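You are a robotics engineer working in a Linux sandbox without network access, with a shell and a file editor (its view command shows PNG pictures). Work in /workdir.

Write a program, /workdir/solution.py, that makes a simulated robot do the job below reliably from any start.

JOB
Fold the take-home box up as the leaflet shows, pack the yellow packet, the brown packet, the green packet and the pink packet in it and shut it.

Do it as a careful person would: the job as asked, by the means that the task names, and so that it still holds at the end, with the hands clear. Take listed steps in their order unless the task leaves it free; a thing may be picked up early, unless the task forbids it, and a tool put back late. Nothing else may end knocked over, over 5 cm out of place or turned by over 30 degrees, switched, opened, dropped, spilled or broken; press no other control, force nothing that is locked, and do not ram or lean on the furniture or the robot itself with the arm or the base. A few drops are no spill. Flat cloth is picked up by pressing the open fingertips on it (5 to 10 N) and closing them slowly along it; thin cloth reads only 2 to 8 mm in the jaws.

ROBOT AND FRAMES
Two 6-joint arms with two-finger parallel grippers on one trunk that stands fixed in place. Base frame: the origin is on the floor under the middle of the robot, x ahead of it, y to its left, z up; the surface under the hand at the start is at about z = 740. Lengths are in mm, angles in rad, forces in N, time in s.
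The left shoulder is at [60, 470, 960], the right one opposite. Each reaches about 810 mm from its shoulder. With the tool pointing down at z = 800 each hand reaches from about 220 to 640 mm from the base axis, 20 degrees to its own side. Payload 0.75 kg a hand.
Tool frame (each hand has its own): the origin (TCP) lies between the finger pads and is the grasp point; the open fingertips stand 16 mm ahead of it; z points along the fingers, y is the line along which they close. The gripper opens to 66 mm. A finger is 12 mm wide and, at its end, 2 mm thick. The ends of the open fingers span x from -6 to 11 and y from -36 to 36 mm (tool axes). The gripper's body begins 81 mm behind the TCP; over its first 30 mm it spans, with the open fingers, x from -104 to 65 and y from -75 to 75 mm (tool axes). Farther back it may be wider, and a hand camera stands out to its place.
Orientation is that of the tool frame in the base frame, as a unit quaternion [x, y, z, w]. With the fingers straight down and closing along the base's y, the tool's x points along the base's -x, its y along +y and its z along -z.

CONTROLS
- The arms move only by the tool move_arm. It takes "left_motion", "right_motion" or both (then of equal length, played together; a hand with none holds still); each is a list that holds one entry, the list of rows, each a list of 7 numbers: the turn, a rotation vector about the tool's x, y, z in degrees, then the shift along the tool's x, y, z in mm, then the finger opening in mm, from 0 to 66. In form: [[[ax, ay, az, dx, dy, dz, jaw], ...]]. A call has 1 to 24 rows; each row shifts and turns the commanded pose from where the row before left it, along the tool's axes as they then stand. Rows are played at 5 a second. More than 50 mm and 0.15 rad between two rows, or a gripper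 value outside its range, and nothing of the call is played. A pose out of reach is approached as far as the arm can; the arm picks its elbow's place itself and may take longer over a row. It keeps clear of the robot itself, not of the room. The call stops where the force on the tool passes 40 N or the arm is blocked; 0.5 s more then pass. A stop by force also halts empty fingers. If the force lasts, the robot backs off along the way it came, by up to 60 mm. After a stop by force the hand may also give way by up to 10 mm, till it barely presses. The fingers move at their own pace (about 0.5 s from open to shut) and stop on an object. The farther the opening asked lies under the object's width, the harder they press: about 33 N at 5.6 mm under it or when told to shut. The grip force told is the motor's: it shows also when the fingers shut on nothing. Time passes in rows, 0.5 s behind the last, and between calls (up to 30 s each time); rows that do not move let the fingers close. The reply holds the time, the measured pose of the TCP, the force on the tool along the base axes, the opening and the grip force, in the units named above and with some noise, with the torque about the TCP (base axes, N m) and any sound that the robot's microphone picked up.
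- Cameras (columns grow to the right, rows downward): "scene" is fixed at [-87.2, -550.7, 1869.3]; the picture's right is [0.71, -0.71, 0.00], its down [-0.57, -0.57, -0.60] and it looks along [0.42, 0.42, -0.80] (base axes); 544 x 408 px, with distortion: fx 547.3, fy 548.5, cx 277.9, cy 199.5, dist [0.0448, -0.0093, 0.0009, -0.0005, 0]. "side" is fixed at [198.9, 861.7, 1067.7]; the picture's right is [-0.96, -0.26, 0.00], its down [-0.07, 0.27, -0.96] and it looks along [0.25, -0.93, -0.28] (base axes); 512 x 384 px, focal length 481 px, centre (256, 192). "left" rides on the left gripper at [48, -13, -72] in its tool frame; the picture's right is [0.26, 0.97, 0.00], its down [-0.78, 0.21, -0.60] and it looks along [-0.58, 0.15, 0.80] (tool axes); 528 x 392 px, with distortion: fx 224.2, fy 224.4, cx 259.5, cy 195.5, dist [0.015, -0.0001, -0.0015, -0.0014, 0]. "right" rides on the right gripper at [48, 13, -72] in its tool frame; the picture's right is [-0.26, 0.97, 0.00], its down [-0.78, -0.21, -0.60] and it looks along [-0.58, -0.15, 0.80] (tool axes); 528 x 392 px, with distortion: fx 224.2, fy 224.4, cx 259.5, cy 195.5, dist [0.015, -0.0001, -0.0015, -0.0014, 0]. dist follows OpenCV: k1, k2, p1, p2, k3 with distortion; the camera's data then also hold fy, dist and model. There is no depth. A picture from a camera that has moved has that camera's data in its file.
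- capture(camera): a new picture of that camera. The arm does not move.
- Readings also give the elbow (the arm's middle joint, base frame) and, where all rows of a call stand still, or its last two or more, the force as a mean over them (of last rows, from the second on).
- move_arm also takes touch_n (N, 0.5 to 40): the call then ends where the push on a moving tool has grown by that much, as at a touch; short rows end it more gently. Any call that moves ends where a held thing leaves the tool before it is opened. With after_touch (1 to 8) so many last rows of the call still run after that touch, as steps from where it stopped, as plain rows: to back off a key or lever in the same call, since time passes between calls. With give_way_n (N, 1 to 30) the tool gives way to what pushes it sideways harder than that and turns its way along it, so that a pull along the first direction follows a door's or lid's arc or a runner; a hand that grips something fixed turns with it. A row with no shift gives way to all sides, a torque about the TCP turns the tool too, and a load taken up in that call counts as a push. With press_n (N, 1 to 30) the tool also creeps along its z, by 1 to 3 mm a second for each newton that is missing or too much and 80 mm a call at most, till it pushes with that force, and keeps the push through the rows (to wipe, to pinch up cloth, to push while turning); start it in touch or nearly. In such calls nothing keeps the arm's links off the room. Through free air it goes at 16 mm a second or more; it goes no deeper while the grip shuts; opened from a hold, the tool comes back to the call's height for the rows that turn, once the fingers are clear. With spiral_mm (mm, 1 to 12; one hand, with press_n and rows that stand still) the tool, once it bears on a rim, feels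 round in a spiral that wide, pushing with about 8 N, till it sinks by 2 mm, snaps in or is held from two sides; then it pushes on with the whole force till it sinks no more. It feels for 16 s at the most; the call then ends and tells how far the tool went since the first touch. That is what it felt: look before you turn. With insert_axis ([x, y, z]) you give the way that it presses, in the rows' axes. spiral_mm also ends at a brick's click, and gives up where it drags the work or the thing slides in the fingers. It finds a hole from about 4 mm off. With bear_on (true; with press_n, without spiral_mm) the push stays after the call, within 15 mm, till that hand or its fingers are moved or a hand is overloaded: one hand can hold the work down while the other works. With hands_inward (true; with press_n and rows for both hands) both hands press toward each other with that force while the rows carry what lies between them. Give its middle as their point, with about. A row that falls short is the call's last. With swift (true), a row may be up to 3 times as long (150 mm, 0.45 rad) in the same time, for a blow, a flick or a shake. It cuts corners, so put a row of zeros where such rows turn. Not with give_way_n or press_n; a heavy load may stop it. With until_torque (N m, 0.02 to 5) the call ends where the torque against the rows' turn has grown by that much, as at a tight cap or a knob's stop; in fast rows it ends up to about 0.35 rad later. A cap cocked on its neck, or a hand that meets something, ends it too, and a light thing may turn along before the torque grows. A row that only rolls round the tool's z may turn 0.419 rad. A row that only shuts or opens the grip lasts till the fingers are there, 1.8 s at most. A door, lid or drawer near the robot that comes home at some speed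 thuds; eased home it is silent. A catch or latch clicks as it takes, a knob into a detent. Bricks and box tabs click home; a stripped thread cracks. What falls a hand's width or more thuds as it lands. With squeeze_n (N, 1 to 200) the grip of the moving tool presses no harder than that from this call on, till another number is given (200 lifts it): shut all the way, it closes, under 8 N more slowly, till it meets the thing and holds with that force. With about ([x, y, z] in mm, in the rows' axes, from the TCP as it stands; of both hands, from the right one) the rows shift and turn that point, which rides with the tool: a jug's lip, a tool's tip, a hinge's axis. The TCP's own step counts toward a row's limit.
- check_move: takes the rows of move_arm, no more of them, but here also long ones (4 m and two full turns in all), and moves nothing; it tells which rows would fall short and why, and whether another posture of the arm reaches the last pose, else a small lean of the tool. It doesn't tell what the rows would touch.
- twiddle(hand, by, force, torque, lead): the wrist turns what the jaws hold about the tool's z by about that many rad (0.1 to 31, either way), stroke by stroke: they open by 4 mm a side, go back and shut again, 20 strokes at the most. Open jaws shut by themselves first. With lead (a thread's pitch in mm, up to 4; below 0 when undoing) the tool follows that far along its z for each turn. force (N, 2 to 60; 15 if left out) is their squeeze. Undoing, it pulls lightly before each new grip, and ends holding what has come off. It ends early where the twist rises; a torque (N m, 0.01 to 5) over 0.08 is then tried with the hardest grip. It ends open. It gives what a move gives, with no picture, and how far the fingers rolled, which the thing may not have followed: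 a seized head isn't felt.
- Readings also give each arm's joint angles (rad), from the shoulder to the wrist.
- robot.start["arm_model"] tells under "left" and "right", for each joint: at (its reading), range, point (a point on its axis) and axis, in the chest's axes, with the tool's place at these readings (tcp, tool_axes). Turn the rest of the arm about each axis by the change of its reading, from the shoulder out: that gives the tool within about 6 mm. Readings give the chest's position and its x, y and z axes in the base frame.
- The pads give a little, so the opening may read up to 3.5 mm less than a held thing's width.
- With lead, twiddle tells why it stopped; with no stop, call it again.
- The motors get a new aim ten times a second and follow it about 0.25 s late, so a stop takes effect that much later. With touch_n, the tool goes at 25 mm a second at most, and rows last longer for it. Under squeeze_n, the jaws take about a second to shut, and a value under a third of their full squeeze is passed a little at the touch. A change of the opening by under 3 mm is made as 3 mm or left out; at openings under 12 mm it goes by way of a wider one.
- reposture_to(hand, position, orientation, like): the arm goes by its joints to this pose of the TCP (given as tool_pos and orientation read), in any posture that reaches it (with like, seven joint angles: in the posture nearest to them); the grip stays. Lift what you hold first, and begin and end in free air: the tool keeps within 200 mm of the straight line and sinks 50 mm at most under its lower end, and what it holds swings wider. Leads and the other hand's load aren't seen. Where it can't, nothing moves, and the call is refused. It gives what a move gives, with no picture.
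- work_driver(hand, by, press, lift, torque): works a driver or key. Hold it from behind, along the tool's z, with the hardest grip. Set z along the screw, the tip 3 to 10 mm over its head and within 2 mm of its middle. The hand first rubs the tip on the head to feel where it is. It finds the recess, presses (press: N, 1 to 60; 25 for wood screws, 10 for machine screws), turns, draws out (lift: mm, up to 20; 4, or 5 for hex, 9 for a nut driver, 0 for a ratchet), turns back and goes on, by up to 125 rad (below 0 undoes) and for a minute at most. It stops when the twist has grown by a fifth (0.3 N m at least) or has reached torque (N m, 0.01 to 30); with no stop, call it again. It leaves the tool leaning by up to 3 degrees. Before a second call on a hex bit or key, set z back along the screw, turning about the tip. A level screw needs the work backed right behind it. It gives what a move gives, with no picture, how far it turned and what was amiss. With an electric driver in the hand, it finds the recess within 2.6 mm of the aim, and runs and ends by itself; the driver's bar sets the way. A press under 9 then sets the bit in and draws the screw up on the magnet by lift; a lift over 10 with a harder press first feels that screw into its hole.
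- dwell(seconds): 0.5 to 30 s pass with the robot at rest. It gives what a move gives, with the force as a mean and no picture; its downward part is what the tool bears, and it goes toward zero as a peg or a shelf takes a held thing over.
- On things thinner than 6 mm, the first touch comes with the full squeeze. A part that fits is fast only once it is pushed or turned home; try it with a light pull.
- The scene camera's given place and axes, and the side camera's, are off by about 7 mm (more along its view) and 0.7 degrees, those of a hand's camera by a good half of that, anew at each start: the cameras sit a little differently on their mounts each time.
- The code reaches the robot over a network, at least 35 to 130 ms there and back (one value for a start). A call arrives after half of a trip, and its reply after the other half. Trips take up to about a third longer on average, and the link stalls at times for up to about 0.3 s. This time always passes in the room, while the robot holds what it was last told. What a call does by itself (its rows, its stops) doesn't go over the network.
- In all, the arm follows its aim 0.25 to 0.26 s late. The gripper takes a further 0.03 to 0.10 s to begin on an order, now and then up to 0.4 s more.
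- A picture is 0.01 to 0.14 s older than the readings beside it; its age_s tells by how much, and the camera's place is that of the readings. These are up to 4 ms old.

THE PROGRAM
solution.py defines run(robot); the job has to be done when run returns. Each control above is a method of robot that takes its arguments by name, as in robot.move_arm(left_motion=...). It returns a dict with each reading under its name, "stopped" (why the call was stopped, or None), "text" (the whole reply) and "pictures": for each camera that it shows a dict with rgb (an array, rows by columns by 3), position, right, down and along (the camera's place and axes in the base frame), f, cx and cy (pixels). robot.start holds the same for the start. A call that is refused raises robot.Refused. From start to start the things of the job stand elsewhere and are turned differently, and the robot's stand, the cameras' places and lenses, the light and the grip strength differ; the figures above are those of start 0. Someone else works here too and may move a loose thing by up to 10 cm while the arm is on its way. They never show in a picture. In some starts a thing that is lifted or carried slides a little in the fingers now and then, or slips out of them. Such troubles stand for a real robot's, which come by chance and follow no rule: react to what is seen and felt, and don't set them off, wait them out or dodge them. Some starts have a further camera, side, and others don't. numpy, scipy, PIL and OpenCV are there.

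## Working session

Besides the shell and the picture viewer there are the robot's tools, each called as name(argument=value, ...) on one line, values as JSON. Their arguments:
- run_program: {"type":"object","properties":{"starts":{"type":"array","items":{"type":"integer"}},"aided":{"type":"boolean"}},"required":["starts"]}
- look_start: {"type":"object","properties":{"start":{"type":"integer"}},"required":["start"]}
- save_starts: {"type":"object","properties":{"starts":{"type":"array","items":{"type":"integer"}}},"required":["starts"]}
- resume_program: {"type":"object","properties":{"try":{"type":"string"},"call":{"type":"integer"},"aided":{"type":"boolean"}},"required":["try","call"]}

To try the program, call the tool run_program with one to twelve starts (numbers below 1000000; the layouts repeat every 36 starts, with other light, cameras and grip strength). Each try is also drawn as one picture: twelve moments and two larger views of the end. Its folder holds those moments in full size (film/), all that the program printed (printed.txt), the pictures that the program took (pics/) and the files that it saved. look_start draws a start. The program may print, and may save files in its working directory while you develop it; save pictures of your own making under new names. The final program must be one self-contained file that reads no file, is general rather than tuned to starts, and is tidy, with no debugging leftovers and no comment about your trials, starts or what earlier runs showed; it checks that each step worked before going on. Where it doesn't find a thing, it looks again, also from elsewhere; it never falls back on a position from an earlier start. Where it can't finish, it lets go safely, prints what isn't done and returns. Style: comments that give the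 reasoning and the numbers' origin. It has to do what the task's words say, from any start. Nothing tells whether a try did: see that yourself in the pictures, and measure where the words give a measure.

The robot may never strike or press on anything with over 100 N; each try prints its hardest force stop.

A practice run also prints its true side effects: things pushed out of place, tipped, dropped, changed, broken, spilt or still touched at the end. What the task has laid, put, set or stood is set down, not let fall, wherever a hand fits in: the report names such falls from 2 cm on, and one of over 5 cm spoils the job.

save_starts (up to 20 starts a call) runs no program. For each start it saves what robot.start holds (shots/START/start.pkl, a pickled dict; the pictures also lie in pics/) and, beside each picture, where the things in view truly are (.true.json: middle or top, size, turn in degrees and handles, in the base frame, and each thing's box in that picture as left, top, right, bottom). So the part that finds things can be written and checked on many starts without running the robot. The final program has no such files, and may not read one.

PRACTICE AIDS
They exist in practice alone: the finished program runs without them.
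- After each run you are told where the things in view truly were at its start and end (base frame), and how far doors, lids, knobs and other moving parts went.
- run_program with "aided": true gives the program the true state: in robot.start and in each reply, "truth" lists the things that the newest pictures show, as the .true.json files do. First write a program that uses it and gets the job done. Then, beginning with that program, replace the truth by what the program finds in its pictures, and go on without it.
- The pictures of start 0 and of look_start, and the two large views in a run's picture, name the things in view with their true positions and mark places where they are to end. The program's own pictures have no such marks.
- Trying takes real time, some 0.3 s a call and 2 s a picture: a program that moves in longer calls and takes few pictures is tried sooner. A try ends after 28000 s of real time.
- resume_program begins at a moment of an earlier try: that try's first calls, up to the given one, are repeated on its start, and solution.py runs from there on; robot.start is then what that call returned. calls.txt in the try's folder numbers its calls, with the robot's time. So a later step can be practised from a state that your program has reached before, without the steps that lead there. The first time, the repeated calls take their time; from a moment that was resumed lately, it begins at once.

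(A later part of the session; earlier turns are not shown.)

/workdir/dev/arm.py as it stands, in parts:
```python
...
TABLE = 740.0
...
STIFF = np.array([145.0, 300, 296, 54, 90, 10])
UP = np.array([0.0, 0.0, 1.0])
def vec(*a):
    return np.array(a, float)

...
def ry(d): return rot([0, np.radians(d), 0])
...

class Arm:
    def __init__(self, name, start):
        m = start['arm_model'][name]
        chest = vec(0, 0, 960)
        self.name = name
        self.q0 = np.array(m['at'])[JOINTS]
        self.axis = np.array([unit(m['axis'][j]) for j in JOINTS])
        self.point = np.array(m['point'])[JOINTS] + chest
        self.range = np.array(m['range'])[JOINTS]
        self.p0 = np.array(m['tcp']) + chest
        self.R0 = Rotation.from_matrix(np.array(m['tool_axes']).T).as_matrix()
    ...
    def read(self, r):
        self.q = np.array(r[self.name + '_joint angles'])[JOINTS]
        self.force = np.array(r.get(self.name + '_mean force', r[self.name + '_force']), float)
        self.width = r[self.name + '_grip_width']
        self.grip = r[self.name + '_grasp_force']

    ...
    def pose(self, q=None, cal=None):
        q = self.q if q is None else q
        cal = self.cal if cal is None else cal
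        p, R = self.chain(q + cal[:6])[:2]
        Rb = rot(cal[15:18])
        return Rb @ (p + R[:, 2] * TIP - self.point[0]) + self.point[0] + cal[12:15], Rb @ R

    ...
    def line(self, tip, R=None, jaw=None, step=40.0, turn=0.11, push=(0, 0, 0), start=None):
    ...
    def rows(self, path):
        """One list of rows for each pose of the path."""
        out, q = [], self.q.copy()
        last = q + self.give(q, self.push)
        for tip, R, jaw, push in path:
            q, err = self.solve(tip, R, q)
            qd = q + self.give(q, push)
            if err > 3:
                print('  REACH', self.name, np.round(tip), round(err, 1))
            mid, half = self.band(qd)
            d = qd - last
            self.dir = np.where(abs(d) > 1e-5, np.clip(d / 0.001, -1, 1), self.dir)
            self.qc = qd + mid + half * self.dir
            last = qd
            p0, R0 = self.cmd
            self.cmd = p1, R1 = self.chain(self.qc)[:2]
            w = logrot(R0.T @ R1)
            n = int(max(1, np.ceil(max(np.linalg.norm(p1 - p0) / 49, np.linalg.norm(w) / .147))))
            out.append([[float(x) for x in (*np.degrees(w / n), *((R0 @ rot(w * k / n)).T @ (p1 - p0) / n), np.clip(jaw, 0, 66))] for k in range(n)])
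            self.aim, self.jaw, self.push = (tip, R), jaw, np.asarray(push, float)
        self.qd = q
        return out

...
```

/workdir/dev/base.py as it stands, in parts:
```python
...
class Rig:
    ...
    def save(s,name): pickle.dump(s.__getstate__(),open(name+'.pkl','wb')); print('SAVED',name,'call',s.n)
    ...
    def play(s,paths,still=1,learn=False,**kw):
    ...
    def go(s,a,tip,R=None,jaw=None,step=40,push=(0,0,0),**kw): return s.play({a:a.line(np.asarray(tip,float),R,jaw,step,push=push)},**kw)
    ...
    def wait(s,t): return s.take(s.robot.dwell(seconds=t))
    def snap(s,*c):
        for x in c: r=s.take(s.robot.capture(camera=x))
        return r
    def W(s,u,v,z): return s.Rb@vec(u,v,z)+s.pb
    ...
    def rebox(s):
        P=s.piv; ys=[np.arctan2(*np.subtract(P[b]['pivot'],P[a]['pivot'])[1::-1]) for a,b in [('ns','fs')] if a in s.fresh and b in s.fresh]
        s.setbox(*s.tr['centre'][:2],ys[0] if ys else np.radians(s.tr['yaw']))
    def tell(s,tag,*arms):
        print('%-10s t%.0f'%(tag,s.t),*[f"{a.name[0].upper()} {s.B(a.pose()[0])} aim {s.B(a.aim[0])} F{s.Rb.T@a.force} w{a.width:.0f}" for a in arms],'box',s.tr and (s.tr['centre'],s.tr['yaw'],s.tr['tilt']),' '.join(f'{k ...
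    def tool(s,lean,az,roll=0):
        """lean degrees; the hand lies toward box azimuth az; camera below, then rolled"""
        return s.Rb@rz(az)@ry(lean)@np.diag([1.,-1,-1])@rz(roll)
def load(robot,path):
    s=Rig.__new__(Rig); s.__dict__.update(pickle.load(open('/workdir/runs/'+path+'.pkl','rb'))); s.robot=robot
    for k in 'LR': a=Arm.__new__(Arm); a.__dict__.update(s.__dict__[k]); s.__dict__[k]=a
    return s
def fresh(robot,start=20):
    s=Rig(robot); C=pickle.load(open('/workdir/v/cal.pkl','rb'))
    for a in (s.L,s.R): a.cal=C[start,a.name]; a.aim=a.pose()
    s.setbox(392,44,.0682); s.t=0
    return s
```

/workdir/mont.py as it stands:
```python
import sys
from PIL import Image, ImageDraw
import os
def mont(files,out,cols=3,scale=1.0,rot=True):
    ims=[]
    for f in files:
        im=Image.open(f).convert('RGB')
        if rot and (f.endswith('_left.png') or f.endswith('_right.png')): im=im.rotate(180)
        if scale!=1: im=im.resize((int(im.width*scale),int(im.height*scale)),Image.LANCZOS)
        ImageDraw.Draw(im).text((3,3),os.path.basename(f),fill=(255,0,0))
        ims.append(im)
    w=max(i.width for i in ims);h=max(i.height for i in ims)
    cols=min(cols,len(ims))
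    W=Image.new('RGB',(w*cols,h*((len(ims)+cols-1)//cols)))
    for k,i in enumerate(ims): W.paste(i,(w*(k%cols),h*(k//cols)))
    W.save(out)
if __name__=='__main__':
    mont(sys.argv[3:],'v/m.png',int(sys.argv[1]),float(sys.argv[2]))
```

run_program(starts=[20], aided=true)

```text
start 20: the program ran to its end; ended at 32 s after 22 calls; force stops 0; side effects: take home box is still touched; picture: runs/010_start20/film.png
truly, at the start (base frame, mm): take-home box middle [392.0, 44.0, 741.0], turned 4.0 degrees; packet middle [287.0, -279.0, 752.0], turned 111.0 degrees; take-home box inside top [392.0, 46.0, 743.0], turned 4.0 degrees; packet middle [634.0, -286.0, 752.0], turned 125.0 degrees; packet middle [405.0, -251.0, 752.0], turned 139.0 degrees; packet middle [524.0, -243.0, 752.0], turned -102.0 degrees; take-home box left side middle [279.0, 36.0, 741.0], turned to 0.0 degrees (shut 90.0, open 0.0); take-home box back wall middle [385.0, 152.0, 741.0], turned to -0.0 degrees (shut 90.0, open 0.0); take-home box left back ear middle [272.0, 144.0, 741.0], turned to 0.0 degrees (shut 90.0, open 0.0); take-home box inner wall middle [403.0, -113.0, 741.0], turned to 0.0 degrees (shut 90.0, open 0.0); take-home box front wall middle [400.0, -64.0, 741.0], turned to -0.0 degrees (shut 90.0, open 0.0); take-home box left front ear middle [287.0, -74.0, 741.0], turned to -0.0 degrees (shut 90.0, open 0.0); take-home box right side middle [505.0, 52.0, 741.0], turned to 0.0 degrees (shut 90.0, open 0.0); take-home box wall top middle [401.0, -89.0, 741.0], turned to -0.0 degrees (shut 90.0, open 0.0); take-home box right back ear middle [498.0, 159.0, 741.0], turned to 0.0 degrees (shut 90.0, open 0.0); take-home box lid middle [378.0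, 255.0, 741.0], turned to 0.0 degrees (shut 90.0, open 0.0)
truly, at the end (base frame, mm): take-home box middle [394.0, 42.0, 741.0], turned 4.0 degrees; packet middle [287.0, -279.0, 752.0], turned 111.0 degrees; take-home box inside top [394.0, 44.0, 743.0], turned 4.0 degrees; packet middle [634.0, -286.0, 752.0], turned 125.0 degrees; packet middle [405.0, -251.0, 752.0], turned 139.0 degrees; packet middle [524.0, -243.0, 752.0], turned -102.0 degrees; take-home box right side middle [507.0, 50.0, 741.0], turned to 0.0 degrees (shut 90.0, open 0.0); take-home box left side middle [281.0, 35.0, 742.0], turned to 0.2 degrees (shut 90.0, open 0.0); take-home box front wall middle [400.0, -66.0, 741.0], turned to 0.0 degrees (shut 90.0, open 0.0); take-home box back wall middle [387.0, 150.0, 741.0], turned to 0.1 degrees (shut 90.0, open 0.0); take-home box left back ear middle [274.0, 143.0, 742.0], turned to 0.0 degrees (shut 90.0, open 0.0); take-home box wall top middle [402.0, -91.0, 742.0], turned to -0.0 degrees (shut 90.0, open 0.0); take-home box right front ear middle [513.0, -61.0, 742.0], turned to 0.0 degrees (shut 90.0, open 0.0); take-home box right back ear middle [500.0, 157.0, 742.0], turned to 0.1 degrees (shut 90.0, open 0.0); take-home box inner wall middle [404.0, -115.0, 742.0], turned to -0.0 degrees (shut 90.0, open 0.0); take-home box left front ear middle [288.0, -75.0, 742.0], turned to -0.0 degrees (shut 90.0, open 0.0)
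truly, parts that move: take-home box left side turns from 90 (shut) to 0 (open) degrees: 0 at the start, 0 to 5.9 on the way, 0.2 at the end; take-home box back wall turns from 90 (shut) to 0 (open) degrees: -0 at the start, -0 to 0.1 on the way, 0.1 at the end; take-home box left back ear turns from 90 (shut) to 0 (open) degrees: 0 at the start, 0 to 0 on the way, 0 at the end; take-home box inner wall turns from 90 (shut) to 0 (open) degrees: 0 at the start, 0 to 0 on the way, -0 at the end; take-home box front wall turns from 90 (shut) to 0 (open) degrees: -0 at the start, -0 to -0 on the way, 0 at the end; take-home box left front ear turns from 90 (shut) to 0 (open) degrees: -0 at the start, -0 to -0 on the way, -0 at the end; take-home box right side turns from 90 (shut) to 0 (open) degrees: 0 at the start, 0 to 0 on the way, 0 at the end; take-home box wall top turns from 90 (shut) to 0 (open) degrees: -0 at the start, -0 to -0 on the way, -0 at the end
Rdown      t8 R [30.7  0.8  6.6] aim [30. -0.  6.] F[ 7.3  8.  18.3] w0 box ([393.0, 44.0, 741.0], 4.0, 0) 
off [32.4  2.1  5.7]
L15        t10 L [-109.5   19.    17.9] aim [-110.5   20.    17.7] F[-0.2 -0.9  1.2] w66 box ([393.0, 44.0, 741.0], 4.0, 0) 
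Ldown      t11 L [-109.6   19.9    7.3] aim [-110.5   20.     6.7] F[0.5 0.9 7.6] w66 box ([393.0, 44.0, 741.0], 4.0, 0) 
edge       t12 L [-102.2   20.6    7.4] aim [-102.5   20.     6.7] F[-7.8  6.4  5.1] w66 box ([393.0, 44.0, 741.0], 4.0, 0) 
edge       t13 L [-101.8   20.5    7. ] aim [-102.5   20.     6.7] F[-15.5   6.6   7.7] w66 box ([393.0, 43.0, 741.0], 4.0, 0) 
SAVED a call 10
arc0       t14 L [-101.2   19.8    7.6] aim [-102.5   20.     6.7] F[-11.6   5.   -3.9] w66 box ([394.0, 43.0, 741.0], 4.0, 0) 
arc5       t16 L [-101.3   19.4    8.5] aim [-102.3   20.    10.5] F[-7.  -3.8 -4.2] w66 box ([394.0, 43.0, 741.0], 4.0, 0) ns=2
arc10      t17 L [-100.5   20.1   11.8] aim [-101.8   20.    14.3] F[-7.8 -1.9 -5.8] w66 box ([394.0, 43.0, 741.0], 4.0, 0) ns=6
arc20      t18 L [-88.2  21.9  24.6] aim [-99.9  20.   21.6] F[-0.6  0.  -2.9] w66 box ([394.0, 43.0, 741.0], 4.0, 0) 
arc30      t20 L [-86.1  21.4  31.3] aim [-96.7  20.   28.5] F[-1.   0.6 -2.6] w66 box ([394.0, 43.0, 741.0], 4.0, 0) 
arc45      t21 L [-81.2  21.1  40.3] aim [-89.8  20.   37.5] F[ 0.9  0.6 -2.7] w66 box ([394.0, 43.0, 741.0], 4.0, 0) 
arc60      t23 L [-74.2  21.2  45.4] aim [-80.8  20.   44.4] F[-1.1  0.8 -3.1] w66 box ([394.0, 43.0, 741.0], 4.0, 0) 
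rel        t25 L [-99.   20.5  43.9] aim [-100.8   20.    44.4] F[ 1.9 -5.3 -2.6] w66 box ([394.0, 43.0, 741.0], 4.0, 0) 
rel        t26 L [-100.7   20.7   73.9] aim [-100.8   20.    74.4] F[-0.7  0.7 -3.2] w66 box ([394.0, 43.0, 741.0], 4.0, 0) 
5s         t32 R [30.1 -1.2  6.4] aim [29.   0.1  6. ] F[ 4.9  5.2 19.4] w0 box ([394.0, 42.0, 741.0], 4.0, 0) 
SAVED b call 22
```

```bash
cd /workdir && cat > dev/e3.py <<'EOF'

def run(robot):
    s=load(robot,'010_start20/a'); L,R=s.L,s.R
    off=s.Rb@ry(-10)@vec(33,0,0)
    def arc(th,pen=0,z0=1.0):
        a=np.radians(th); r=43.5-pen
        return s.W(-91.5-r*np.cos(a),20,z0+r*np.sin(a))+off
    RL=L.aim[1]
    def F(th,n,t): a=np.radians(th); return s.Rb@vec(n*np.cos(a)+t*np.sin(a),0,-n*np.sin(a)+t*np.cos(a))
    s.play({L:[(arc(0),RL,66,F(0,14,-2))],R:[(*R.aim,0,s.Rb@vec(-6,0,-20))]}); s.tell('load',L,R)
    s.play({L:[(arc(th),RL,66,F(th,14,t)) for th,t in [(4,2),(12,3),(20,3),(30,3)]]},still=0); s.tell('arc30',L,R)
    for th,n in [(45,8),(60,4),(75,2),(90,1)]:
        s.play({L:[(arc(th),RL,66,F(th,n,3))]}); s.tell('arc%d'%th,L)
    s.snap('left','scene')
    s.go(L,L.aim[0]+s.Rb@vec(-40,0,0),step=10); s.tell('rel',L)
    s.wait(5); s.tell('5s',R)
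    s.save('b')
EOF
cat dev/arm.py dev/base.py dev/e3.py > solution.py; head -14 runs/010_start20/calls.txt
```

```text
1 0.1 s capture
2 4.0 s move_arm
3 5.6 s move_arm
4 6.8 s move_arm
5 7.8 s move_arm
6 9.5 s move_arm
7 10.9 s move_arm
8 12.3 s move_arm
9 13.3 s move_arm
10 13.4 s capture
11 14.4 s move_arm
12 15.6 s move_arm
13 16.8 s move_arm
14 18.2 s move_arm
```

resume_program(try="010_start20", call=10, aided=true)

```text
start 20: the program ran to its end; ended at 27 s after 10 calls; force stops 0; side effects: take home box is still touched; picture: runs/011_start20/film.png
truly, at the start (base frame, mm): take-home box middle [392.0, 44.0, 741.0], turned 4.0 degrees; packet middle [287.0, -279.0, 752.0], turned 111.0 degrees; take-home box inside top [392.0, 46.0, 743.0], turned 4.0 degrees; packet middle [634.0, -286.0, 752.0], turned 125.0 degrees; packet middle [405.0, -251.0, 752.0], turned 139.0 degrees; packet middle [524.0, -243.0, 752.0], turned -102.0 degrees; take-home box left side middle [279.0, 36.0, 741.0], turned to 0.0 degrees (shut 90.0, open 0.0); take-home box back wall middle [385.0, 152.0, 741.0], turned to -0.0 degrees (shut 90.0, open 0.0); take-home box left back ear middle [272.0, 144.0, 741.0], turned to 0.0 degrees (shut 90.0, open 0.0); take-home box inner wall middle [403.0, -113.0, 741.0], turned to 0.0 degrees (shut 90.0, open 0.0); take-home box front wall middle [400.0, -64.0, 741.0], turned to -0.0 degrees (shut 90.0, open 0.0); take-home box left front ear middle [287.0, -74.0, 741.0], turned to -0.0 degrees (shut 90.0, open 0.0); take-home box right side middle [505.0, 52.0, 741.0], turned to 0.0 degrees (shut 90.0, open 0.0); take-home box wall top middle [401.0, -89.0, 741.0], turned to -0.0 degrees (shut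 90.0, open 0.0); take-home box right back ear middle [498.0, 159.0, 741.0], turned to 0.0 degrees (shut 90.0, open 0.0); take-home box lid middle [378.0, 255.0, 741.0], turned to 0.0 degrees (shut 90.0, open 0.0)
truly, at the end (base frame, mm): take-home box middle [393.0, 43.0, 741.0], turned 3.0 degrees; packet middle [287.0, -279.0, 752.0], turned 111.0 degrees; take-home box inside top [393.0, 44.0, 743.0], turned 3.0 degrees; packet middle [634.0, -286.0, 752.0], turned 125.0 degrees; packet middle [405.0, -251.0, 752.0], turned 139.0 degrees; packet middle [524.0, -243.0, 752.0], turned -102.0 degrees; take-home box left side middle [280.0, 36.0, 743.0], turned to 3.8 degrees (shut 90.0, open 0.0); take-home box right side middle [506.0, 49.0, 741.0], turned to 0.1 degrees (shut 90.0, open 0.0); take-home box front wall middle [399.0, -66.0, 741.0], turned to 0.0 degrees (shut 90.0, open 0.0); take-home box left back ear middle [274.0, 144.0, 743.0], turned to 0.0 degrees (shut 90.0, open 0.0); take-home box back wall middle [387.0, 151.0, 741.0], turned to 0.1 degrees (shut 90.0, open 0.0); take-home box wall top middle [400.0, -90.0, 742.0], turned to -0.0 degrees (shut 90.0, open 0.0); take-home box right front ear middle [512.0, -61.0, 742.0], turned to 0.0 degrees (shut 90.0, open 0.0); take-home box right back ear middle [500.0, 156.0, 741.0], turned to 0.1 degrees (shut 90.0, open 0.0); take-home box left front ear middle [286.0, -74.0, 743.0], turned to -0.0 degrees (shut 90.0, open 0.0); take-home box inner wall middle [402.0, -115.0, 742.0], turned to -0.0 degrees (shut 90.0, open 0.0)
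truly, parts that move: take-home box left side turns from 90 (shut) to 0 (open) degrees: 0 at the start, 0 to 20 on the way, 3.8 at the end; take-home box back wall turns from 90 (shut) to 0 (open) degrees: -0 at the start, -0 to 0.1 on the way, 0.1 at the end; take-home box left back ear turns from 90 (shut) to 0 (open) degrees: 0 at the start, 0 to 0 on the way, 0 at the end; take-home box inner wall turns from 90 (shut) to 0 (open) degrees: 0 at the start, 0 to 0 on the way, -0 at the end; take-home box front wall turns from 90 (shut) to 0 (open) degrees: -0 at the start, -0 to -0 on the way, 0 at the end; take-home box left front ear turns from 90 (shut) to 0 (open) degrees: -0 at the start, -0 to -0 on the way, -0 at the end; take-home box right side turns from 90 (shut) to 0 (open) degrees: 0 at the start, 0 to 0.1 on the way, 0.1 at the end; take-home box wall top turns from 90 (shut) to 0 (open) degrees: -0 at the start, -0 to -0 on the way, -0 at the end
load       t14 L [-101.1   19.8    7.6] aim [-102.5   20.     6.7] F[-17.4   4.5   0.9] w66 R [30.9 -0.8  6.4] aim [29.   0.1  6. ] F[14.6  6.2 20.6] w0 box ([394.0, 43.0, 741.0], 4.0, 0) 
arc30      t16 L [-97.8  21.4  22.2] aim [-96.7  20.   28.5] F[-14.   -2.4  -4.5] w66 R [30.7 -1.2  6.8] aim [29.   0.1  6. ] F[15.4  6.3 19.8] w0 box ([394.0, 43.0, 741.0], 3.0, 0) ns=20
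arc45      t17 L [-82.3  23.8  36.1] aim [-89.8  20.   37.5] F[-0.2  0.8 -2.9] w66 box ([394.0, 43.0, 741.0], 3.0, 0) ns=4
arc60      t18 L [-77.   21.5  44.9] aim [-80.8  20.   44.4] F[-1.2  0.8 -2.7] w66 box ([394.0, 43.0, 741.0], 3.0, 0) ns=4
arc75      t19 L [-66.2  22.2  49.7] aim [-70.3  20.   48.7] F[-2.7  4.4  0.8] w66 box ([394.0, 43.0, 741.0], 3.0, 0) ns=4
arc90      t20 L [-55.3  21.   50.2] aim [-59.   20.   50.2] F[-2.5  4.8  1.1] w66 box ([394.0, 43.0, 741.0], 3.0, 0) ns=4
rel        t21 L [-96.9  21.   49.8] aim [-99.   20.   50.2] F[ 1.2 -4.6 -2.8] w66 box ([393.0, 43.0, 741.0], 3.0, 0) ns=4
5s         t27 R [28.3 -1.4  6.1] aim [29.   0.1  6. ] F[10.8  3.7 22. ] w0 box ([393.0, 43.0, 741.0], 3.0, 0) ns=4
SAVED b call 20
```

```bash
cd /workdir && cat > dev/e3.py <<'EOF'

def run(robot):
    s=load(robot,'010_start20/a'); L,R=s.L,s.R
    off=s.Rb@ry(-10)@vec(33,0,0)
    def arc(th,pen=0,z0=1.0):
        a=np.radians(th); r=43.5-pen
        return s.W(-91.5-r*np.cos(a),20,z0+r*np.sin(a))+off
    RL=L.aim[1]
    def F(th,n,t): a=np.radians(th); return s.Rb@vec(n*np.cos(a)+t*np.sin(a),0,-n*np.sin(a)+t*np.cos(a))
    s.play({L:[(arc(0),RL,66,F(0,15,-2))],R:[(*R.aim,0,s.Rb@vec(-6,0,-20))]}); s.tell('load',L,R)
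    s.play({L:[(arc(th),RL,66,F(th,15,t)) for th,t in [(4,2),(12,4),(20,5),(30,5),(40,6)]]},still=0); s.tell('arc40',L,R)
    def back():
        s.go(L,L.aim[0]+s.Rb@vec(-5,0,0),step=3); s.go(L,arc(0,-8,L.aim[0][2]-TABLE-8),step=10); s.tell(' rel',L)
    s.play({L:[(arc(0,-8,20),RL,66,F(0,0,0))]}); s.tell('rel',L)
    s.go(L,arc(0,-8,3),step=8)
    for th in (40,60,80,100,120,140):
        a=np.radians(th); zz=min(28,36*np.sin(a)); u=-91.5-zz/np.tan(a)
        if th<=60: p=arc(th,0,-12)
        else: p=s.W(u,20,zz)+off
        s.go(L,p,step=4,push=F(min(th,100),1.5,6),still=2); s.tell('to%d'%th,L)
        if th==100: s.snap('left','scene')
        s.go(L,arc(0,-8,15 if th>40 else 8),step=8); s.tell(' rel',L)
    s.wait(5); s.tell('5s',R); s.wait(20); s.tell('25s',R)
    s.save('b')
EOF
cat dev/arm.py dev/base.py dev/e3.py > solution.py
```

```text
(no output)
```

resume_program(try="010_start20", call=10, aided=true)

```text
start 20: the program ran to its end; ended at 80 s after 20 calls; force stops 0; side effects: take home box is still touched; picture: runs/012_start20/film.png
truly, at the start (base frame, mm): take-home box middle [392.0, 44.0, 741.0], turned 4.0 degrees; packet middle [287.0, -279.0, 752.0], turned 111.0 degrees; take-home box inside top [392.0, 46.0, 743.0], turned 4.0 degrees; packet middle [634.0, -286.0, 752.0], turned 125.0 degrees; packet middle [405.0, -251.0, 752.0], turned 139.0 degrees; packet middle [524.0, -243.0, 752.0], turned -102.0 degrees; take-home box left side middle [279.0, 36.0, 741.0], turned to 0.0 degrees (shut 90.0, open 0.0); take-home box back wall middle [385.0, 152.0, 741.0], turned to -0.0 degrees (shut 90.0, open 0.0); take-home box left back ear middle [272.0, 144.0, 741.0], turned to 0.0 degrees (shut 90.0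, open 0.0); take-home box inner wall middle [403.0, -113.0, 741.0], turned to 0.0 degrees (shut 90.0, open 0.0); take-home box front wall middle [400.0, -64.0, 741.0], turned to -0.0 degrees (shut 90.0, open 0.0); take-home box left front ear middle [287.0, -74.0, 741.0], turned to -0.0 degrees (shut 90.0, open 0.0); take-home box right side middle [505.0, 52.0, 741.0], turned to 0.0 degrees (shut 90.0, open 0.0); take-home box wall top middle [401.0, -89.0, 741.0], turned to -0.0 degrees (shut 90.0, open 0.0); take-home box right back ear middle [498.0, 159.0, 741.0], turned to 0.0 degrees (shut 90.0, open 0.0); take-home box lid middle [378.0, 255.0, 741.0], turned to 0.0 degrees (shut 90.0, open 0.0)
truly, at the end (base frame, mm): take-home box middle [391.0, 42.0, 741.0], turned 3.0 degrees; packet middle [287.0, -279.0, 752.0], turned 111.0 degrees; take-home box inside top [391.0, 44.0, 743.0], turned 3.0 degrees; packet middle [634.0, -286.0, 752.0], turned 125.0 degrees; packet middle [405.0, -251.0, 752.0], turned 139.0 degrees; packet middle [524.0, -243.0, 752.0], turned -102.0 degrees; take-home box left side middle [279.0, 36.0, 746.0], turned to 13.3 degrees (shut 90.0, open 0.0); take-home box right side middle [504.0, 48.0, 742.0], turned to 0.1 degrees (shut 90.0, open 0.0); take-home box left back ear middle [274.0, 144.0, 746.0], turned to 0.0 degrees (shut 90.0, open 0.0); take-home box front wall middle [397.0, -66.0, 741.0], turned to 0.0 degrees (shut 90.0, open 0.0); take-home box back wall middle [386.0, 150.0, 741.0], turned to 0.1 degrees (shut 90.0, open 0.0); take-home box wall top middle [398.0, -91.0, 742.0], turned to -0.0 degrees (shut 90.0, open 0.0); take-home box right front ear middle [510.0, -62.0, 742.0], turned to 0.0 degrees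 (shut 90.0, open 0.0); take-home box left front ear middle [285.0, -74.0, 746.0], turned to -0.0 degrees (shut 90.0, open 0.0); take-home box right back ear middle [498.0, 156.0, 742.0], turned to 0.1 degrees (shut 90.0, open 0.0); take-home box inner wall middle [399.0, -115.0, 742.0], turned to -0.0 degrees (shut 90.0, open 0.0)
truly, parts that move: take-home box left side turns from 90 (shut) to 0 (open) degrees: 0 at the start, 0 to 32.9 on the way, 13.3 at the end; take-home box back wall turns from 90 (shut) to 0 (open) degrees: -0 at the start, -0 to 0.1 on the way, 0.1 at the end; take-home box left back ear turns from 90 (shut) to 0 (open) degrees: 0 at the start, 0 to 0 on the way, 0 at the end; take-home box inner wall turns from 90 (shut) to 0 (open) degrees: 0 at the start, 0 to 0 on the way, -0 at the end; take-home box front wall turns from 90 (shut) to 0 (open) degrees: -0 at the start, -0 to -0 on the way, 0 at the end; take-home box left front ear turns from 90 (shut) to 0 (open) degrees: -0 at the start, -0 to -0 on the way, -0 at the end; take-home box right side turns from 90 (shut) to 0 (open) degrees: 0 at the start, 0 to 0.1 on the way, 0.1 at the end; take-home box wall top turns from 90 (shut) to 0 (open) degrees: -0 at the start, -0 to -0 on the way, -0 at the end
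load       t14 L [-101.    20.     7.5] aim [-102.5   20.     6.7] F[-17.5   2.9  -0.4] w66 R [30.9 -0.8  6.4] aim [29.   0.1  6. ] F[15.   7.7 20. ] w0 box ([394.0, 43.0, 741.0], 4.0, 0) 
arc40      t16 L [-93.3  22.6  30.2] aim [-92.3  20.   34.7] F[-17.1   3.1   0.2] w66 R [30.7 -1.3  6.7] aim [29.   0.1  6. ] F[15.5  6.1 20.5] w0 box ([395.0, 43.0, 741.0], 3.0, 0) ns=33
rel        t17 L [-112.    19.8   25.9] aim [-110.5   20.    25.7] F[ 1.3 -5.3 -1.9] w66 box ([395.0, 43.0, 741.0], 3.0, 0) ns=12
to40       t20 L [-97.2  17.3  22.9] aim [-92.3  20.   21.7] F[-10.4   3.2  -2.2] w66 box ([394.0, 43.0, 741.0], 3.0, 0) ns=21
 rel       t22 L [-109.5   20.4   13.3] aim [-110.5   20.    13.7] F[ 0.7 -0.6  1.2] w66 box ([394.0, 43.0, 741.0], 3.0, 0) ns=13
to60       t25 L [-70.2  21.6  35.2] aim [-80.8  20.   31.4] F[-0.3  1.1 -2.7] w66 box ([394.0, 43.0, 741.0], 3.0, 0) ns=13
 rel       t26 L [-109.3   19.4   22. ] aim [-110.5   20.    20.7] F[ 0.7 -2.4  0.6] w66 box ([394.0, 43.0, 741.0], 3.0, 0) ns=13
to80       t30 L [-54.8  22.5  36.3] aim [-63.9  20.   33.7] F[-2.7  4.3  0.9] w66 box ([394.0, 43.0, 741.0], 3.0, 0) ns=13
 rel       t32 L [-108.9   19.7   21.7] aim [-110.5   20.    20.7] F[ 2.1 -4.5 -3.1] w66 box ([393.0, 43.0, 741.0], 3.0, 0) ns=13
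to100      t36 L [-45.9  23.5  34.7] aim [-54.1  20.   33.7] F[-2.6  4.4  0.8] w66 box ([393.0, 43.0, 741.0], 3.0, 0) ns=13
 rel       t38 L [-109.3   19.2   21.2] aim [-110.5   20.    20.7] F[ 1.7 -4.  -2.4] w66 box ([393.0, 43.0, 741.0], 3.0, 0) ns=13
to120      t43 L [-34.3  23.4  34.1] aim [-42.8  20.   33.7] F[-3.   4.5  0.6] w66 box ([393.0, 42.0, 741.0], 3.0, 0) ns=13
 rel       t46 L [-109.1   19.9   21.9] aim [-110.5   20.    20.7] F[ 2.6 -4.9 -2.9] w66 box ([393.0, 42.0, 741.0], 3.0, 0) ns=13
to140      t51 L [-24.6  23.3  28.7] aim [-31.4  20.   28.9] F[-3.2  4.4  0.9] w66 box ([392.0, 42.0, 741.0], 3.0, 0) ns=13
 rel       t54 L [-108.4   20.4   21.1] aim [-110.5   20.    20.7] F[ 1.7 -4.7 -1.3] w66 box ([392.0, 42.0, 741.0], 3.0, 0) ns=13
5s         t59 R [26.2 -1.2  6.6] aim [29.   0.1  6. ] F[ 7.4  0.5 22.5] w0 box ([392.0, 42.0, 741.0], 3.0, 0) ns=13
25s        t80 R [26.  -1.3  6.5] aim [29.   0.1  6. ] F[ 6.9 -0.2 22.9] w0 box ([391.0, 42.0, 741.0], 3.0, 0) ns=13
SAVED b call 30
```

```bash
cd /workdir
cat >> dev/base.py <<'EOF'
def flap(o,e,n,th):
    a=np.radians(th); return e*np.cos(a)+n*np.sin(a), -e*np.sin(a)+n*np.cos(a)
def finger(R,out,jaw,xc=0):
    """offset from tip centre to the inner tip edge of the finger that lies toward out"""
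    return R@vec(xc,np.sign(R[:,1]@out)*jaw/2,0)
def hold(s,a,u,v,R,f=20,jaw=0):
    off=R@vec(6*np.sign(-R[2,0])*(abs(R[2,0])>.03),0,0)
    s.go(a,s.W(u,v,70)-off,R,jaw,learn=True)
    s.go(a,s.W(u,v,15)-off,step=15,learn=True)
    s.play({a:a.line(s.W(u,v,3)-off,step=6)+[(s.W(u,v,3)-off,R,jaw,vec(0,0,-f))]})
def lift(s,a,h,o,e,L,R,N=15,T=5.5,top=42):
    jaw=66; off=finger(R,e,jaw,6*np.sign(-R[2,0]))
    s.go(a,o+e*(L+8)+UP*70-off,R,jaw,learn=True)
    s.go(a,o+e*(L+8)+UP*10-off,step=15,learn=True)
    s.go(a,o+e*(L+8)-UP*1.5-off,step=5,push=(0,0,-2)); s.tell('down',a)
    p=o+e*L-UP*1.5-off; hp=h.push.copy()
    s.play({a:a.line(p,step=3,push=-e*4-UP*2)})
    s.play({a:[(p,R,jaw,-e*N*k-UP*2) for k in(.6,1)],h:[(*h.aim,h.jaw,hp+e*N*.4*k) for k in(.6,1)]}); s.tell('load',a,h)
    P=[]
    for th,t in [(3,.3),(10,.7),(18,.9),(26,1),(34,1),(top,1.1)]:
        d,m=flap(o,e,UP,th); P.append((o+d*L-m*1.5-off,R,jaw,-d*N+m*T*t))
    s.play({a:P},still=0); s.tell('lifted',a,h)
    s.play({a:[(P[-1][0]+e*12,R,jaw,vec(0,0,0)),(o+e*(L+8)+UP*20-off,R,jaw,vec(0,0,0))],h:[(*h.aim,h.jaw,hp)]}); s.tell('let',a)
def bend(s,a,o,e,L,R,ths,T=6,lap=12,jaw=66):
    off=finger(R,e,jaw); P=[]
    face=-np.sign(R[:,1]@e)*R[:,1]; b=np.arcsin(face[2])+.07
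    for th in ths:
        d,m=flap(o,e,UP,th); c=o+d*L-m*1.5
        p=c-(UP*np.cos(b)+e*np.sin(b))*lap if th<90-np.degrees(b) else c-d*lap
        P.append((p-off,R,jaw,m*T*L/(L-lap*(th>=90-np.degrees(b)))-d*max(0,(60-th)/10)))
    s.play({a:P},still=2)
    x=a.pose()[0]+finger(a.pose()[1],e,jaw)-o
    return np.degrees(np.arctan2(x@UP,x@e))+np.degrees(1.5/np.hypot(x@UP,x@e))
EOF
cat > dev/e3.py <<'EOF'

def run(robot):
    s=fresh(robot); L,R=s.L,s.R
    s.snap('scene')
    hold(s,R,10,0,s.tool(40,-100)); s.rebox()
    for sg,lean in[(-1,12),(1,32)]:
        e=s.Rb@vec(sg,0,0); RL=s.Rb@ry(8*sg*(sg<0))@s.Rb.T@s.tool(lean,90)
        o=s.W(91.5*sg,25,1.5)
        lift(s,L,R,o,e,43.5,RL)
        off=finger(RL,e,66)
        s.go(L,o+e*50+UP*5-off,step=8)
        for ths in ([25,35,45,55,65,75],[55,70,85,95],[75,90,105],[90,105,115]):
            a=bend(s,L,o,e,43.5,RL,ths); s.tell('bend%d %.0f'%(ths[-1],a),L)
            d,m=flap(o,e,UP,ths[-1]-45); s.go(L,o+d*32+e*8-off,step=10); s.tell(' rel',L)
        s.go(L,L.aim[0]+UP*60); s.snap('left'); s.rebox(); s.save('s%d'%sg)
    s.snap('scene')
EOF
cat dev/arm.py dev/base.py dev/e3.py > solution.py
```

```text
(no output)
```

run_program(starts=[20], aided=true)

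```text
start 20: the program ran to its end; ended at 62 s after 41 calls; force stops 0; side effects: take home box is still touched; picture: runs/013_start20/film.png
truly, at the start (base frame, mm): take-home box middle [392.0, 44.0, 741.0], turned 4.0 degrees; packet middle [287.0, -279.0, 752.0], turned 111.0 degrees; take-home box inside top [392.0, 46.0, 743.0], turned 4.0 degrees; packet middle [634.0, -286.0, 752.0], turned 125.0 degrees; packet middle [405.0, -251.0, 752.0], turned 139.0 degrees; packet middle [524.0, -243.0, 752.0], turned -102.0 degrees; take-home box left side middle [279.0, 36.0, 741.0], turned to 0.0 degrees (shut 90.0, open 0.0); take-home box back wall middle [385.0, 152.0, 741.0], turned to -0.0 degrees (shut 90.0, open 0.0); take-home box left back ear middle [272.0, 144.0, 741.0], turned to 0.0 degrees (shut 90.0, open 0.0); take-home box inner wall middle [403.0, -113.0, 741.0], turned to 0.0 degrees (shut 90.0, open 0.0); take-home box front wall middle [400.0, -64.0, 741.0], turned to -0.0 degrees (shut 90.0, open 0.0); take-home box left front ear middle [287.0, -74.0, 741.0], turned to -0.0 degrees (shut 90.0, open 0.0); take-home box right side middle [505.0, 52.0, 741.0], turned to 0.0 degrees (shut 90.0, open 0.0); take-home box wall top middle [401.0, -89.0, 741.0], turned to -0.0 degrees (shut 90.0, open 0.0); take-home box right back ear middle [498.0, 159.0, 741.0], turned to 0.0 degrees (shut 90.0, open 0.0); take-home box lid middle [378.0, 255.0, 741.0], turned to 0.0 degrees (shut 90.0, open 0.0)
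truly, at the end (base frame, mm): take-home box middle [403.0, 39.0, 741.0], turned 3.0 degrees; packet middle [287.0, -279.0, 752.0], turned 111.0 degrees; take-home box inside top [402.0, 41.0, 743.0], turned 3.0 degrees; packet middle [634.0, -286.0, 752.0], turned 125.0 degrees; packet middle [405.0, -251.0, 752.0], turned 139.0 degrees; packet middle [524.0, -243.0, 752.0], turned -102.0 degrees; take-home box front wall middle [408.0, -69.0, 741.0], turned to 0.0 degrees (shut 90.0, open 0.0); take-home box left side middle [298.0, 34.0, 758.0], turned to 51.5 degrees (shut 90.0, open 0.0); take-home box right side middle [516.0, 45.0, 741.0], turned to 0.1 degrees (shut 90.0, open 0.0); take-home box back wall middle [397.0, 148.0, 741.0], turned to 0.1 degrees (shut 90.0, open 0.0); take-home box wall top middle [409.0, -94.0, 742.0], turned to 0.0 degrees (shut 90.0, open 0.0); take-home box right back ear middle [510.0, 152.0, 742.0], turned to 0.4 degrees (shut 90.0, open 0.0); take-home box left front ear middle [303.0, -76.0, 758.0], turned to -0.0 degrees (shut 90.0, open 0.0); take-home box right front ear middle [521.0, -65.0, 742.0], turned to 0.1 degrees (shut 90.0, open 0.0); take-home box inner wall middle [410.0, -118.0, 742.0], turned to 0.0 degrees (shut 90.0, open 0.0); take-home box left back ear middle [293.0, 142.0, 758.0], turned to 0.0 degrees (shut 90.0, open 0.0)
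truly, parts that move: take-home box left side turns from 90 (shut) to 0 (open) degrees: 0 at the start, 0 to 102.8 on the way, 51.5 at the end; take-home box back wall turns from 90 (shut) to 0 (open) degrees: -0 at the start, -0 to 0.1 on the way, 0.1 at the end; take-home box left back ear turns from 90 (shut) to 0 (open) degrees: 0 at the start, 0 to 0 on the way, 0 at the end; take-home box inner wall turns from 90 (shut) to 0 (open) degrees: 0 at the start, 0 to 0 on the way, 0 at the end; take-home box front wall turns from 90 (shut) to 0 (open) degrees: -0 at the start, -0 to -0 on the way, 0 at the end; take-home box left front ear turns from 90 (shut) to 0 (open) degrees: -0 at the start, -0 to -0 on the way, -0 at the end; take-home box right side turns from 90 (shut) to 0 (open) degrees: 0 at the start, -0.1 to 0.3 on the way, 0.1 at the end; take-home box wall top turns from 90 (shut) to 0 (open) degrees: -0 at the start, -0 to -0 on the way, 0 at the end
2] w66 box ([402.0, 39.0, 741.0], 3.0, 0) ns=64
 rel       t24 L [-93.6  23.2  23.5] aim [-94.5  25.   22.1] F[-0.  -0.1  0.5] w66 box ([402.0, 39.0, 741.0], 3.0, 0) ns=30
bend95 103 t26 L [-51.8  22.8  42.4] aim [-57.6  25.   37.6] F[-8.2  3.   2.9] w66 box ([403.0, 39.0, 741.0], 3.0, 0) ns=86
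 rel       t27 L [-85.8  23.9  31.9] aim [-87.4  25.   30.6] F[ 2.5 -4.6 -2.5] w66 box ([403.0, 39.0, 741.0], 3.0, 0) ns=42
bend105 111 t29 L [-47.4  24.   39.6] aim [-52.1  25.   36.9] F[-7.4  3.3  3.2] w66 box ([403.0, 39.0, 741.0], 3.0, 0) ns=94
 rel       t30 L [-81.1  23.8  34.8] aim [-82.8  25.   33.8] F[ 2.8 -5.1 -1.2] w66 box ([403.0, 39.0, 741.0], 3.0, 0) ns=47
bend115 120 t32 L [-42.3  23.4  38. ] aim [-46.9  25.   35.3] F[-7.7  3.4  4.7] w66 box ([403.0, 39.0, 741.0], 3.0, 0) ns=103
 rel       t34 L [-77.5  23.5  37. ] aim [-77.8  25.   36.2] F[ 2.5 -4.1 -2.2] w66 box ([403.0, 39.0, 741.0], 3.0, 0) ns=52
SAVED s-1 call 22
down       t40 L [112.   17.3   9.3] aim [110.   19.9   3.2] F[0.4 1.1 7.4] w66 box ([403.0, 39.0, 741.0], 3.0, 0) ns=52
load       t42 L [91.  13.1  8.4] aim [102.   19.9   3.2] F[ 8.9  1.9 12.9] w66 R [5.5 3.1 6.6] aim [-0.1 10.3  6.9] F[-1.8  3.7  5.5] w0 box ([403.0, 39.0, 741.0], 3.0, 0) ns=52
lifted     t44 L [56.9 10.3 16.3] aim [91.8 19.9 32.7] F[ 5.7 -4.1 -3.6] w66 R [5.5 2.9 6.4] aim [-0.1 10.3  6.9] F[-0.8  2.8  6.5] w0 box ([403.0, 39.0, 741.0], 3.0, 0) ns=52
let        t46 L [109.4  21.   24.6] aim [110.   19.9  24.7] F[-5.1  3.7  1.4] w66 box ([403.0, 39.0, 741.0], 3.0, 0) ns=52
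bend75 94  t49 L [57.9 19.5 31.3] aim [70.4 25.  31.2] F[ 5.1 -3.7 -2.7] w66 box ([403.0, 39.0, 741.0], 3.0, 0) ns=52
 rel       t50 L [93.2 25.  18.2] aim [94.2 25.  17.5] F[-5.   3.   2.1] w66 box ([403.0, 39.0, 741.0], 3.0, 0) ns=52
bend95 123 t52 L [42.8 21.7 29.1] aim [57.2 25.  33. ] F[ 7.1 -3.6 -2.3] w66 box ([403.0, 39.0, 741.0], 3.0, 0) ns=52
 rel       t54 L [85.6 27.2 26.5] aim [87.1 25.  26. ] F[-6.   3.   1.7] w66 box ([403.0, 39.0, 741.0], 3.0, 0) ns=52
bend105 127 t56 L [40.4 23.7 28.9] aim [51.8 25.  32.3] F[ 9.2 -3.4 -1.9] w66 box ([403.0, 39.0, 741.0], 3.0, 0) ns=52
 rel       t57 L [81.  26.  28.2] aim [82.5 25.  29.2] F[-5.8  3.4  1.8] w66 box ([403.0, 39.0, 741.0], 3.0, 0) ns=52
bend115 133 t59 L [38.9 25.3 25.6] aim [46.5 25.  30.7] F[ 9.7 -3.2 -1.9] w66 box ([403.0, 39.0, 741.0], 3.0, 0) ns=52
 rel       t60 L [77.  25.9 30.4] aim [77.4 25.  31.6] F[-5.4  3.3  2. ] w66 box ([403.0, 39.0, 741.0], 3.0, 0) ns=52
SAVED s1 call 40
```

```bash
cd /workdir && head -12 runs/013_start20/printed.txt; python3 mont.py 3 1 runs/013_start20/pics/0[1-9]*.png
```

```text
down       t14 L [-111.2   21.1    6.1] aim [-110.5   19.1    5.8] F[-1.4  4.4 10. ] w66 box ([392.0, 43.0, 741.0], 4.0, 0) 
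load       t16 L [-101.7   18.2    6.7] aim [-102.5   19.1    5.8] F[-18.8   4.7  -2.1] w66 R [10.2  4.   6.8] aim [10.8  4.6  6.9] F[14.6  6.3 20. ] w0 box ([392.0, 43.0, 741.0], 4.0, 0) 
lifted     t18 L [-90.2  18.7  35.8] aim [-92.3  19.1  35.3] F[-15.1   0.5   3.4] w66 R [11.   3.   6.5] aim [10.8  4.6  6.9] F[13.3  5.7 20. ] w0 box ([392.0, 43.0, 741.0], 4.0, 0) ns=43
let        t19 L [-110.    18.5   27.1] aim [-110.5   19.1   27.3] F[-0.3 -1.3  1.7] w66 box ([392.0, 43.0, 741.0], 4.0, 0) ns=18
bend75 75  t23 L [-68.7  22.6  38. ] aim [-69.  25.  36.] F[-8.8  5.3  2.2] w66 box ([402.0, 39.0, 741.0], 3.0, 0) ns=64
 rel       t24 L [-93.6  23.2  23.5] aim [-94.5  25.   22.1] F[-0.  -0.1  0.5] w66 box ([402.0, 39.0, 741.0], 3.0, 0) ns=30
bend95 103 t26 L [-51.8  22.8  42.4] aim [-57.6  25.   37.6] F[-8.2  3.   2.9] w66 box ([403.0, 39.0, 741.0], 3.0, 0) ns=86
 rel       t27 L [-85.8  23.9  31.9] aim [-87.4  25.   30.6] F[ 2.5 -4.6 -2.5] w66 box ([403.0, 39.0, 741.0], 3.0, 0) ns=42
bend105 111 t29 L [-47.4  24.   39.6] aim [-52.1  25.   36.9] F[-7.4  3.3  3.2] w66 box ([403.0, 39.0, 741.0], 3.0, 0) ns=94
 rel       t30 L [-81.1  23.8  34.8] aim [-82.8  25.   33.8] F[ 2.8 -5.1 -1.2] w66 box ([403.0, 39.0, 741.0], 3.0, 0) ns=47
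bend115 120 t32 L [-42.3  23.4  38. ] aim [-46.9  25.   35.3] F[-7.7  3.4  4.7] w66 box ([403.0, 39.0, 741.0], 3.0, 0) ns=103
 rel       t34 L [-77.5  23.5  37. ] aim [-77.8  25.   36.2] F[ 2.5 -4.1 -2.2] w66 box ([403.0, 39.0, 741.0], 3.0, 0) ns=52
```

View /workdir/v/m.png

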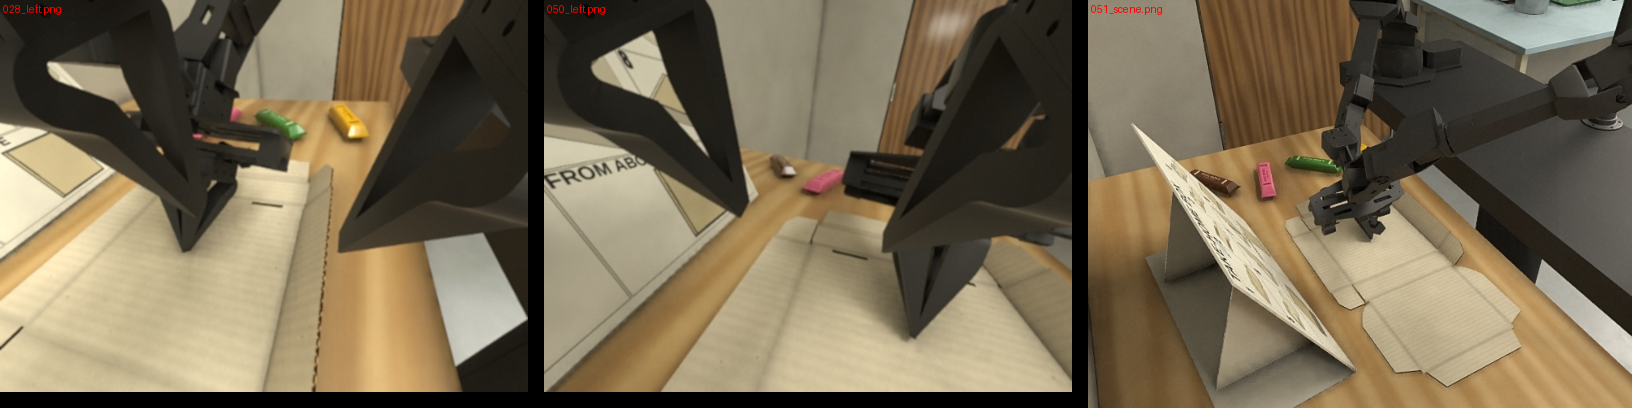

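```bash
cd /workdir && python3 - <<'EOF'
t=open('dev/arm.py').read()
t=t.replace("            self.dir = np.where(abs(d) > 1e-5, np.clip(d / 0.001, -1, 1), self.dir)\n","            if not self.holding:\n                self.dir = np.where(abs(d) > 1e-5, np.clip(d / 0.001, -1, 1), self.dir)\n")
t=t.replace("class Arm:\n","class Arm:\n    holding = False\n")
open('dev/arm.py','w').write(t)
t=open('dev/base.py').read()
t=t.replace("""    s.play({a:a.line(s.W(u,v,3)-off,step=6)+[(s.W(u,v,3)-off,R,jaw,vec(0,0,-f))]})
""","""    s.play({a:a.line(s.W(u,v,3)-off,step=6)+[(s.W(u,v,3)-off,R,jaw,vec(0,0,-f))]}); a.holding=True
def unhold(s,a,h=70):
    a.holding=False; s.play({a:[(*a.aim,a.jaw,np.zeros(3))]+a.line(a.aim[0]+UP*h,step=25,start=(*a.aim,a.jaw,np.zeros(3)))})
""")
open('dev/base.py','w').write(t)
EOF
cat > dev/e3.py <<'EOF'

def run(robot):
    s=fresh(robot); L,R=s.L,s.R
    s.snap('scene')
    hold(s,R,40,0,s.tool(42,-100),f=17); s.rebox()
    sg=-1
    e=s.Rb@vec(sg,0,0); RL=s.Rb@ry(-8)@s.Rb.T@s.tool(12,90)
    o=s.W(91.5*sg,25,1.5)
    lift(s,L,R,o,e,43.5,RL)
    off=finger(RL,e,66)
    s.go(L,o+e*50+UP*5-off,step=8); s.save('a')
    for ths,w in (([25,35,45,55,65,75,90,105],0),([75,90,105],5),([75,90,105],25),([75,90,105],0),([90,105,115,130],0),([90,110,130,145],0),([90,110,130,145,160],0),([90,110,130,145,160,175],0),([90,110,130,145,160,175,185],5)):
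        a=bend(s,L,o,e,43.5,RL,ths,T=5,lap=8)
        if w: s.wait(w)
        m=s.ang['ns']; F=s.Rb.T@L.force
        s.play({L:[(o+flap(o,e,UP,t)[0]*36-off,RL,66,vec(0,0,0)) for t in np.linspace(ths[-1],ths[-1]*.45-10,6)]}); print(ths[-1],w,'%.0f'%a,m,F,'rest',s.ang['ns'],s.tr['centre'])
    s.wait(20); print(s.ang['ns'])
EOF
cat dev/arm.py dev/base.py dev/e3.py > solution.py
```

```text
(no output)
```

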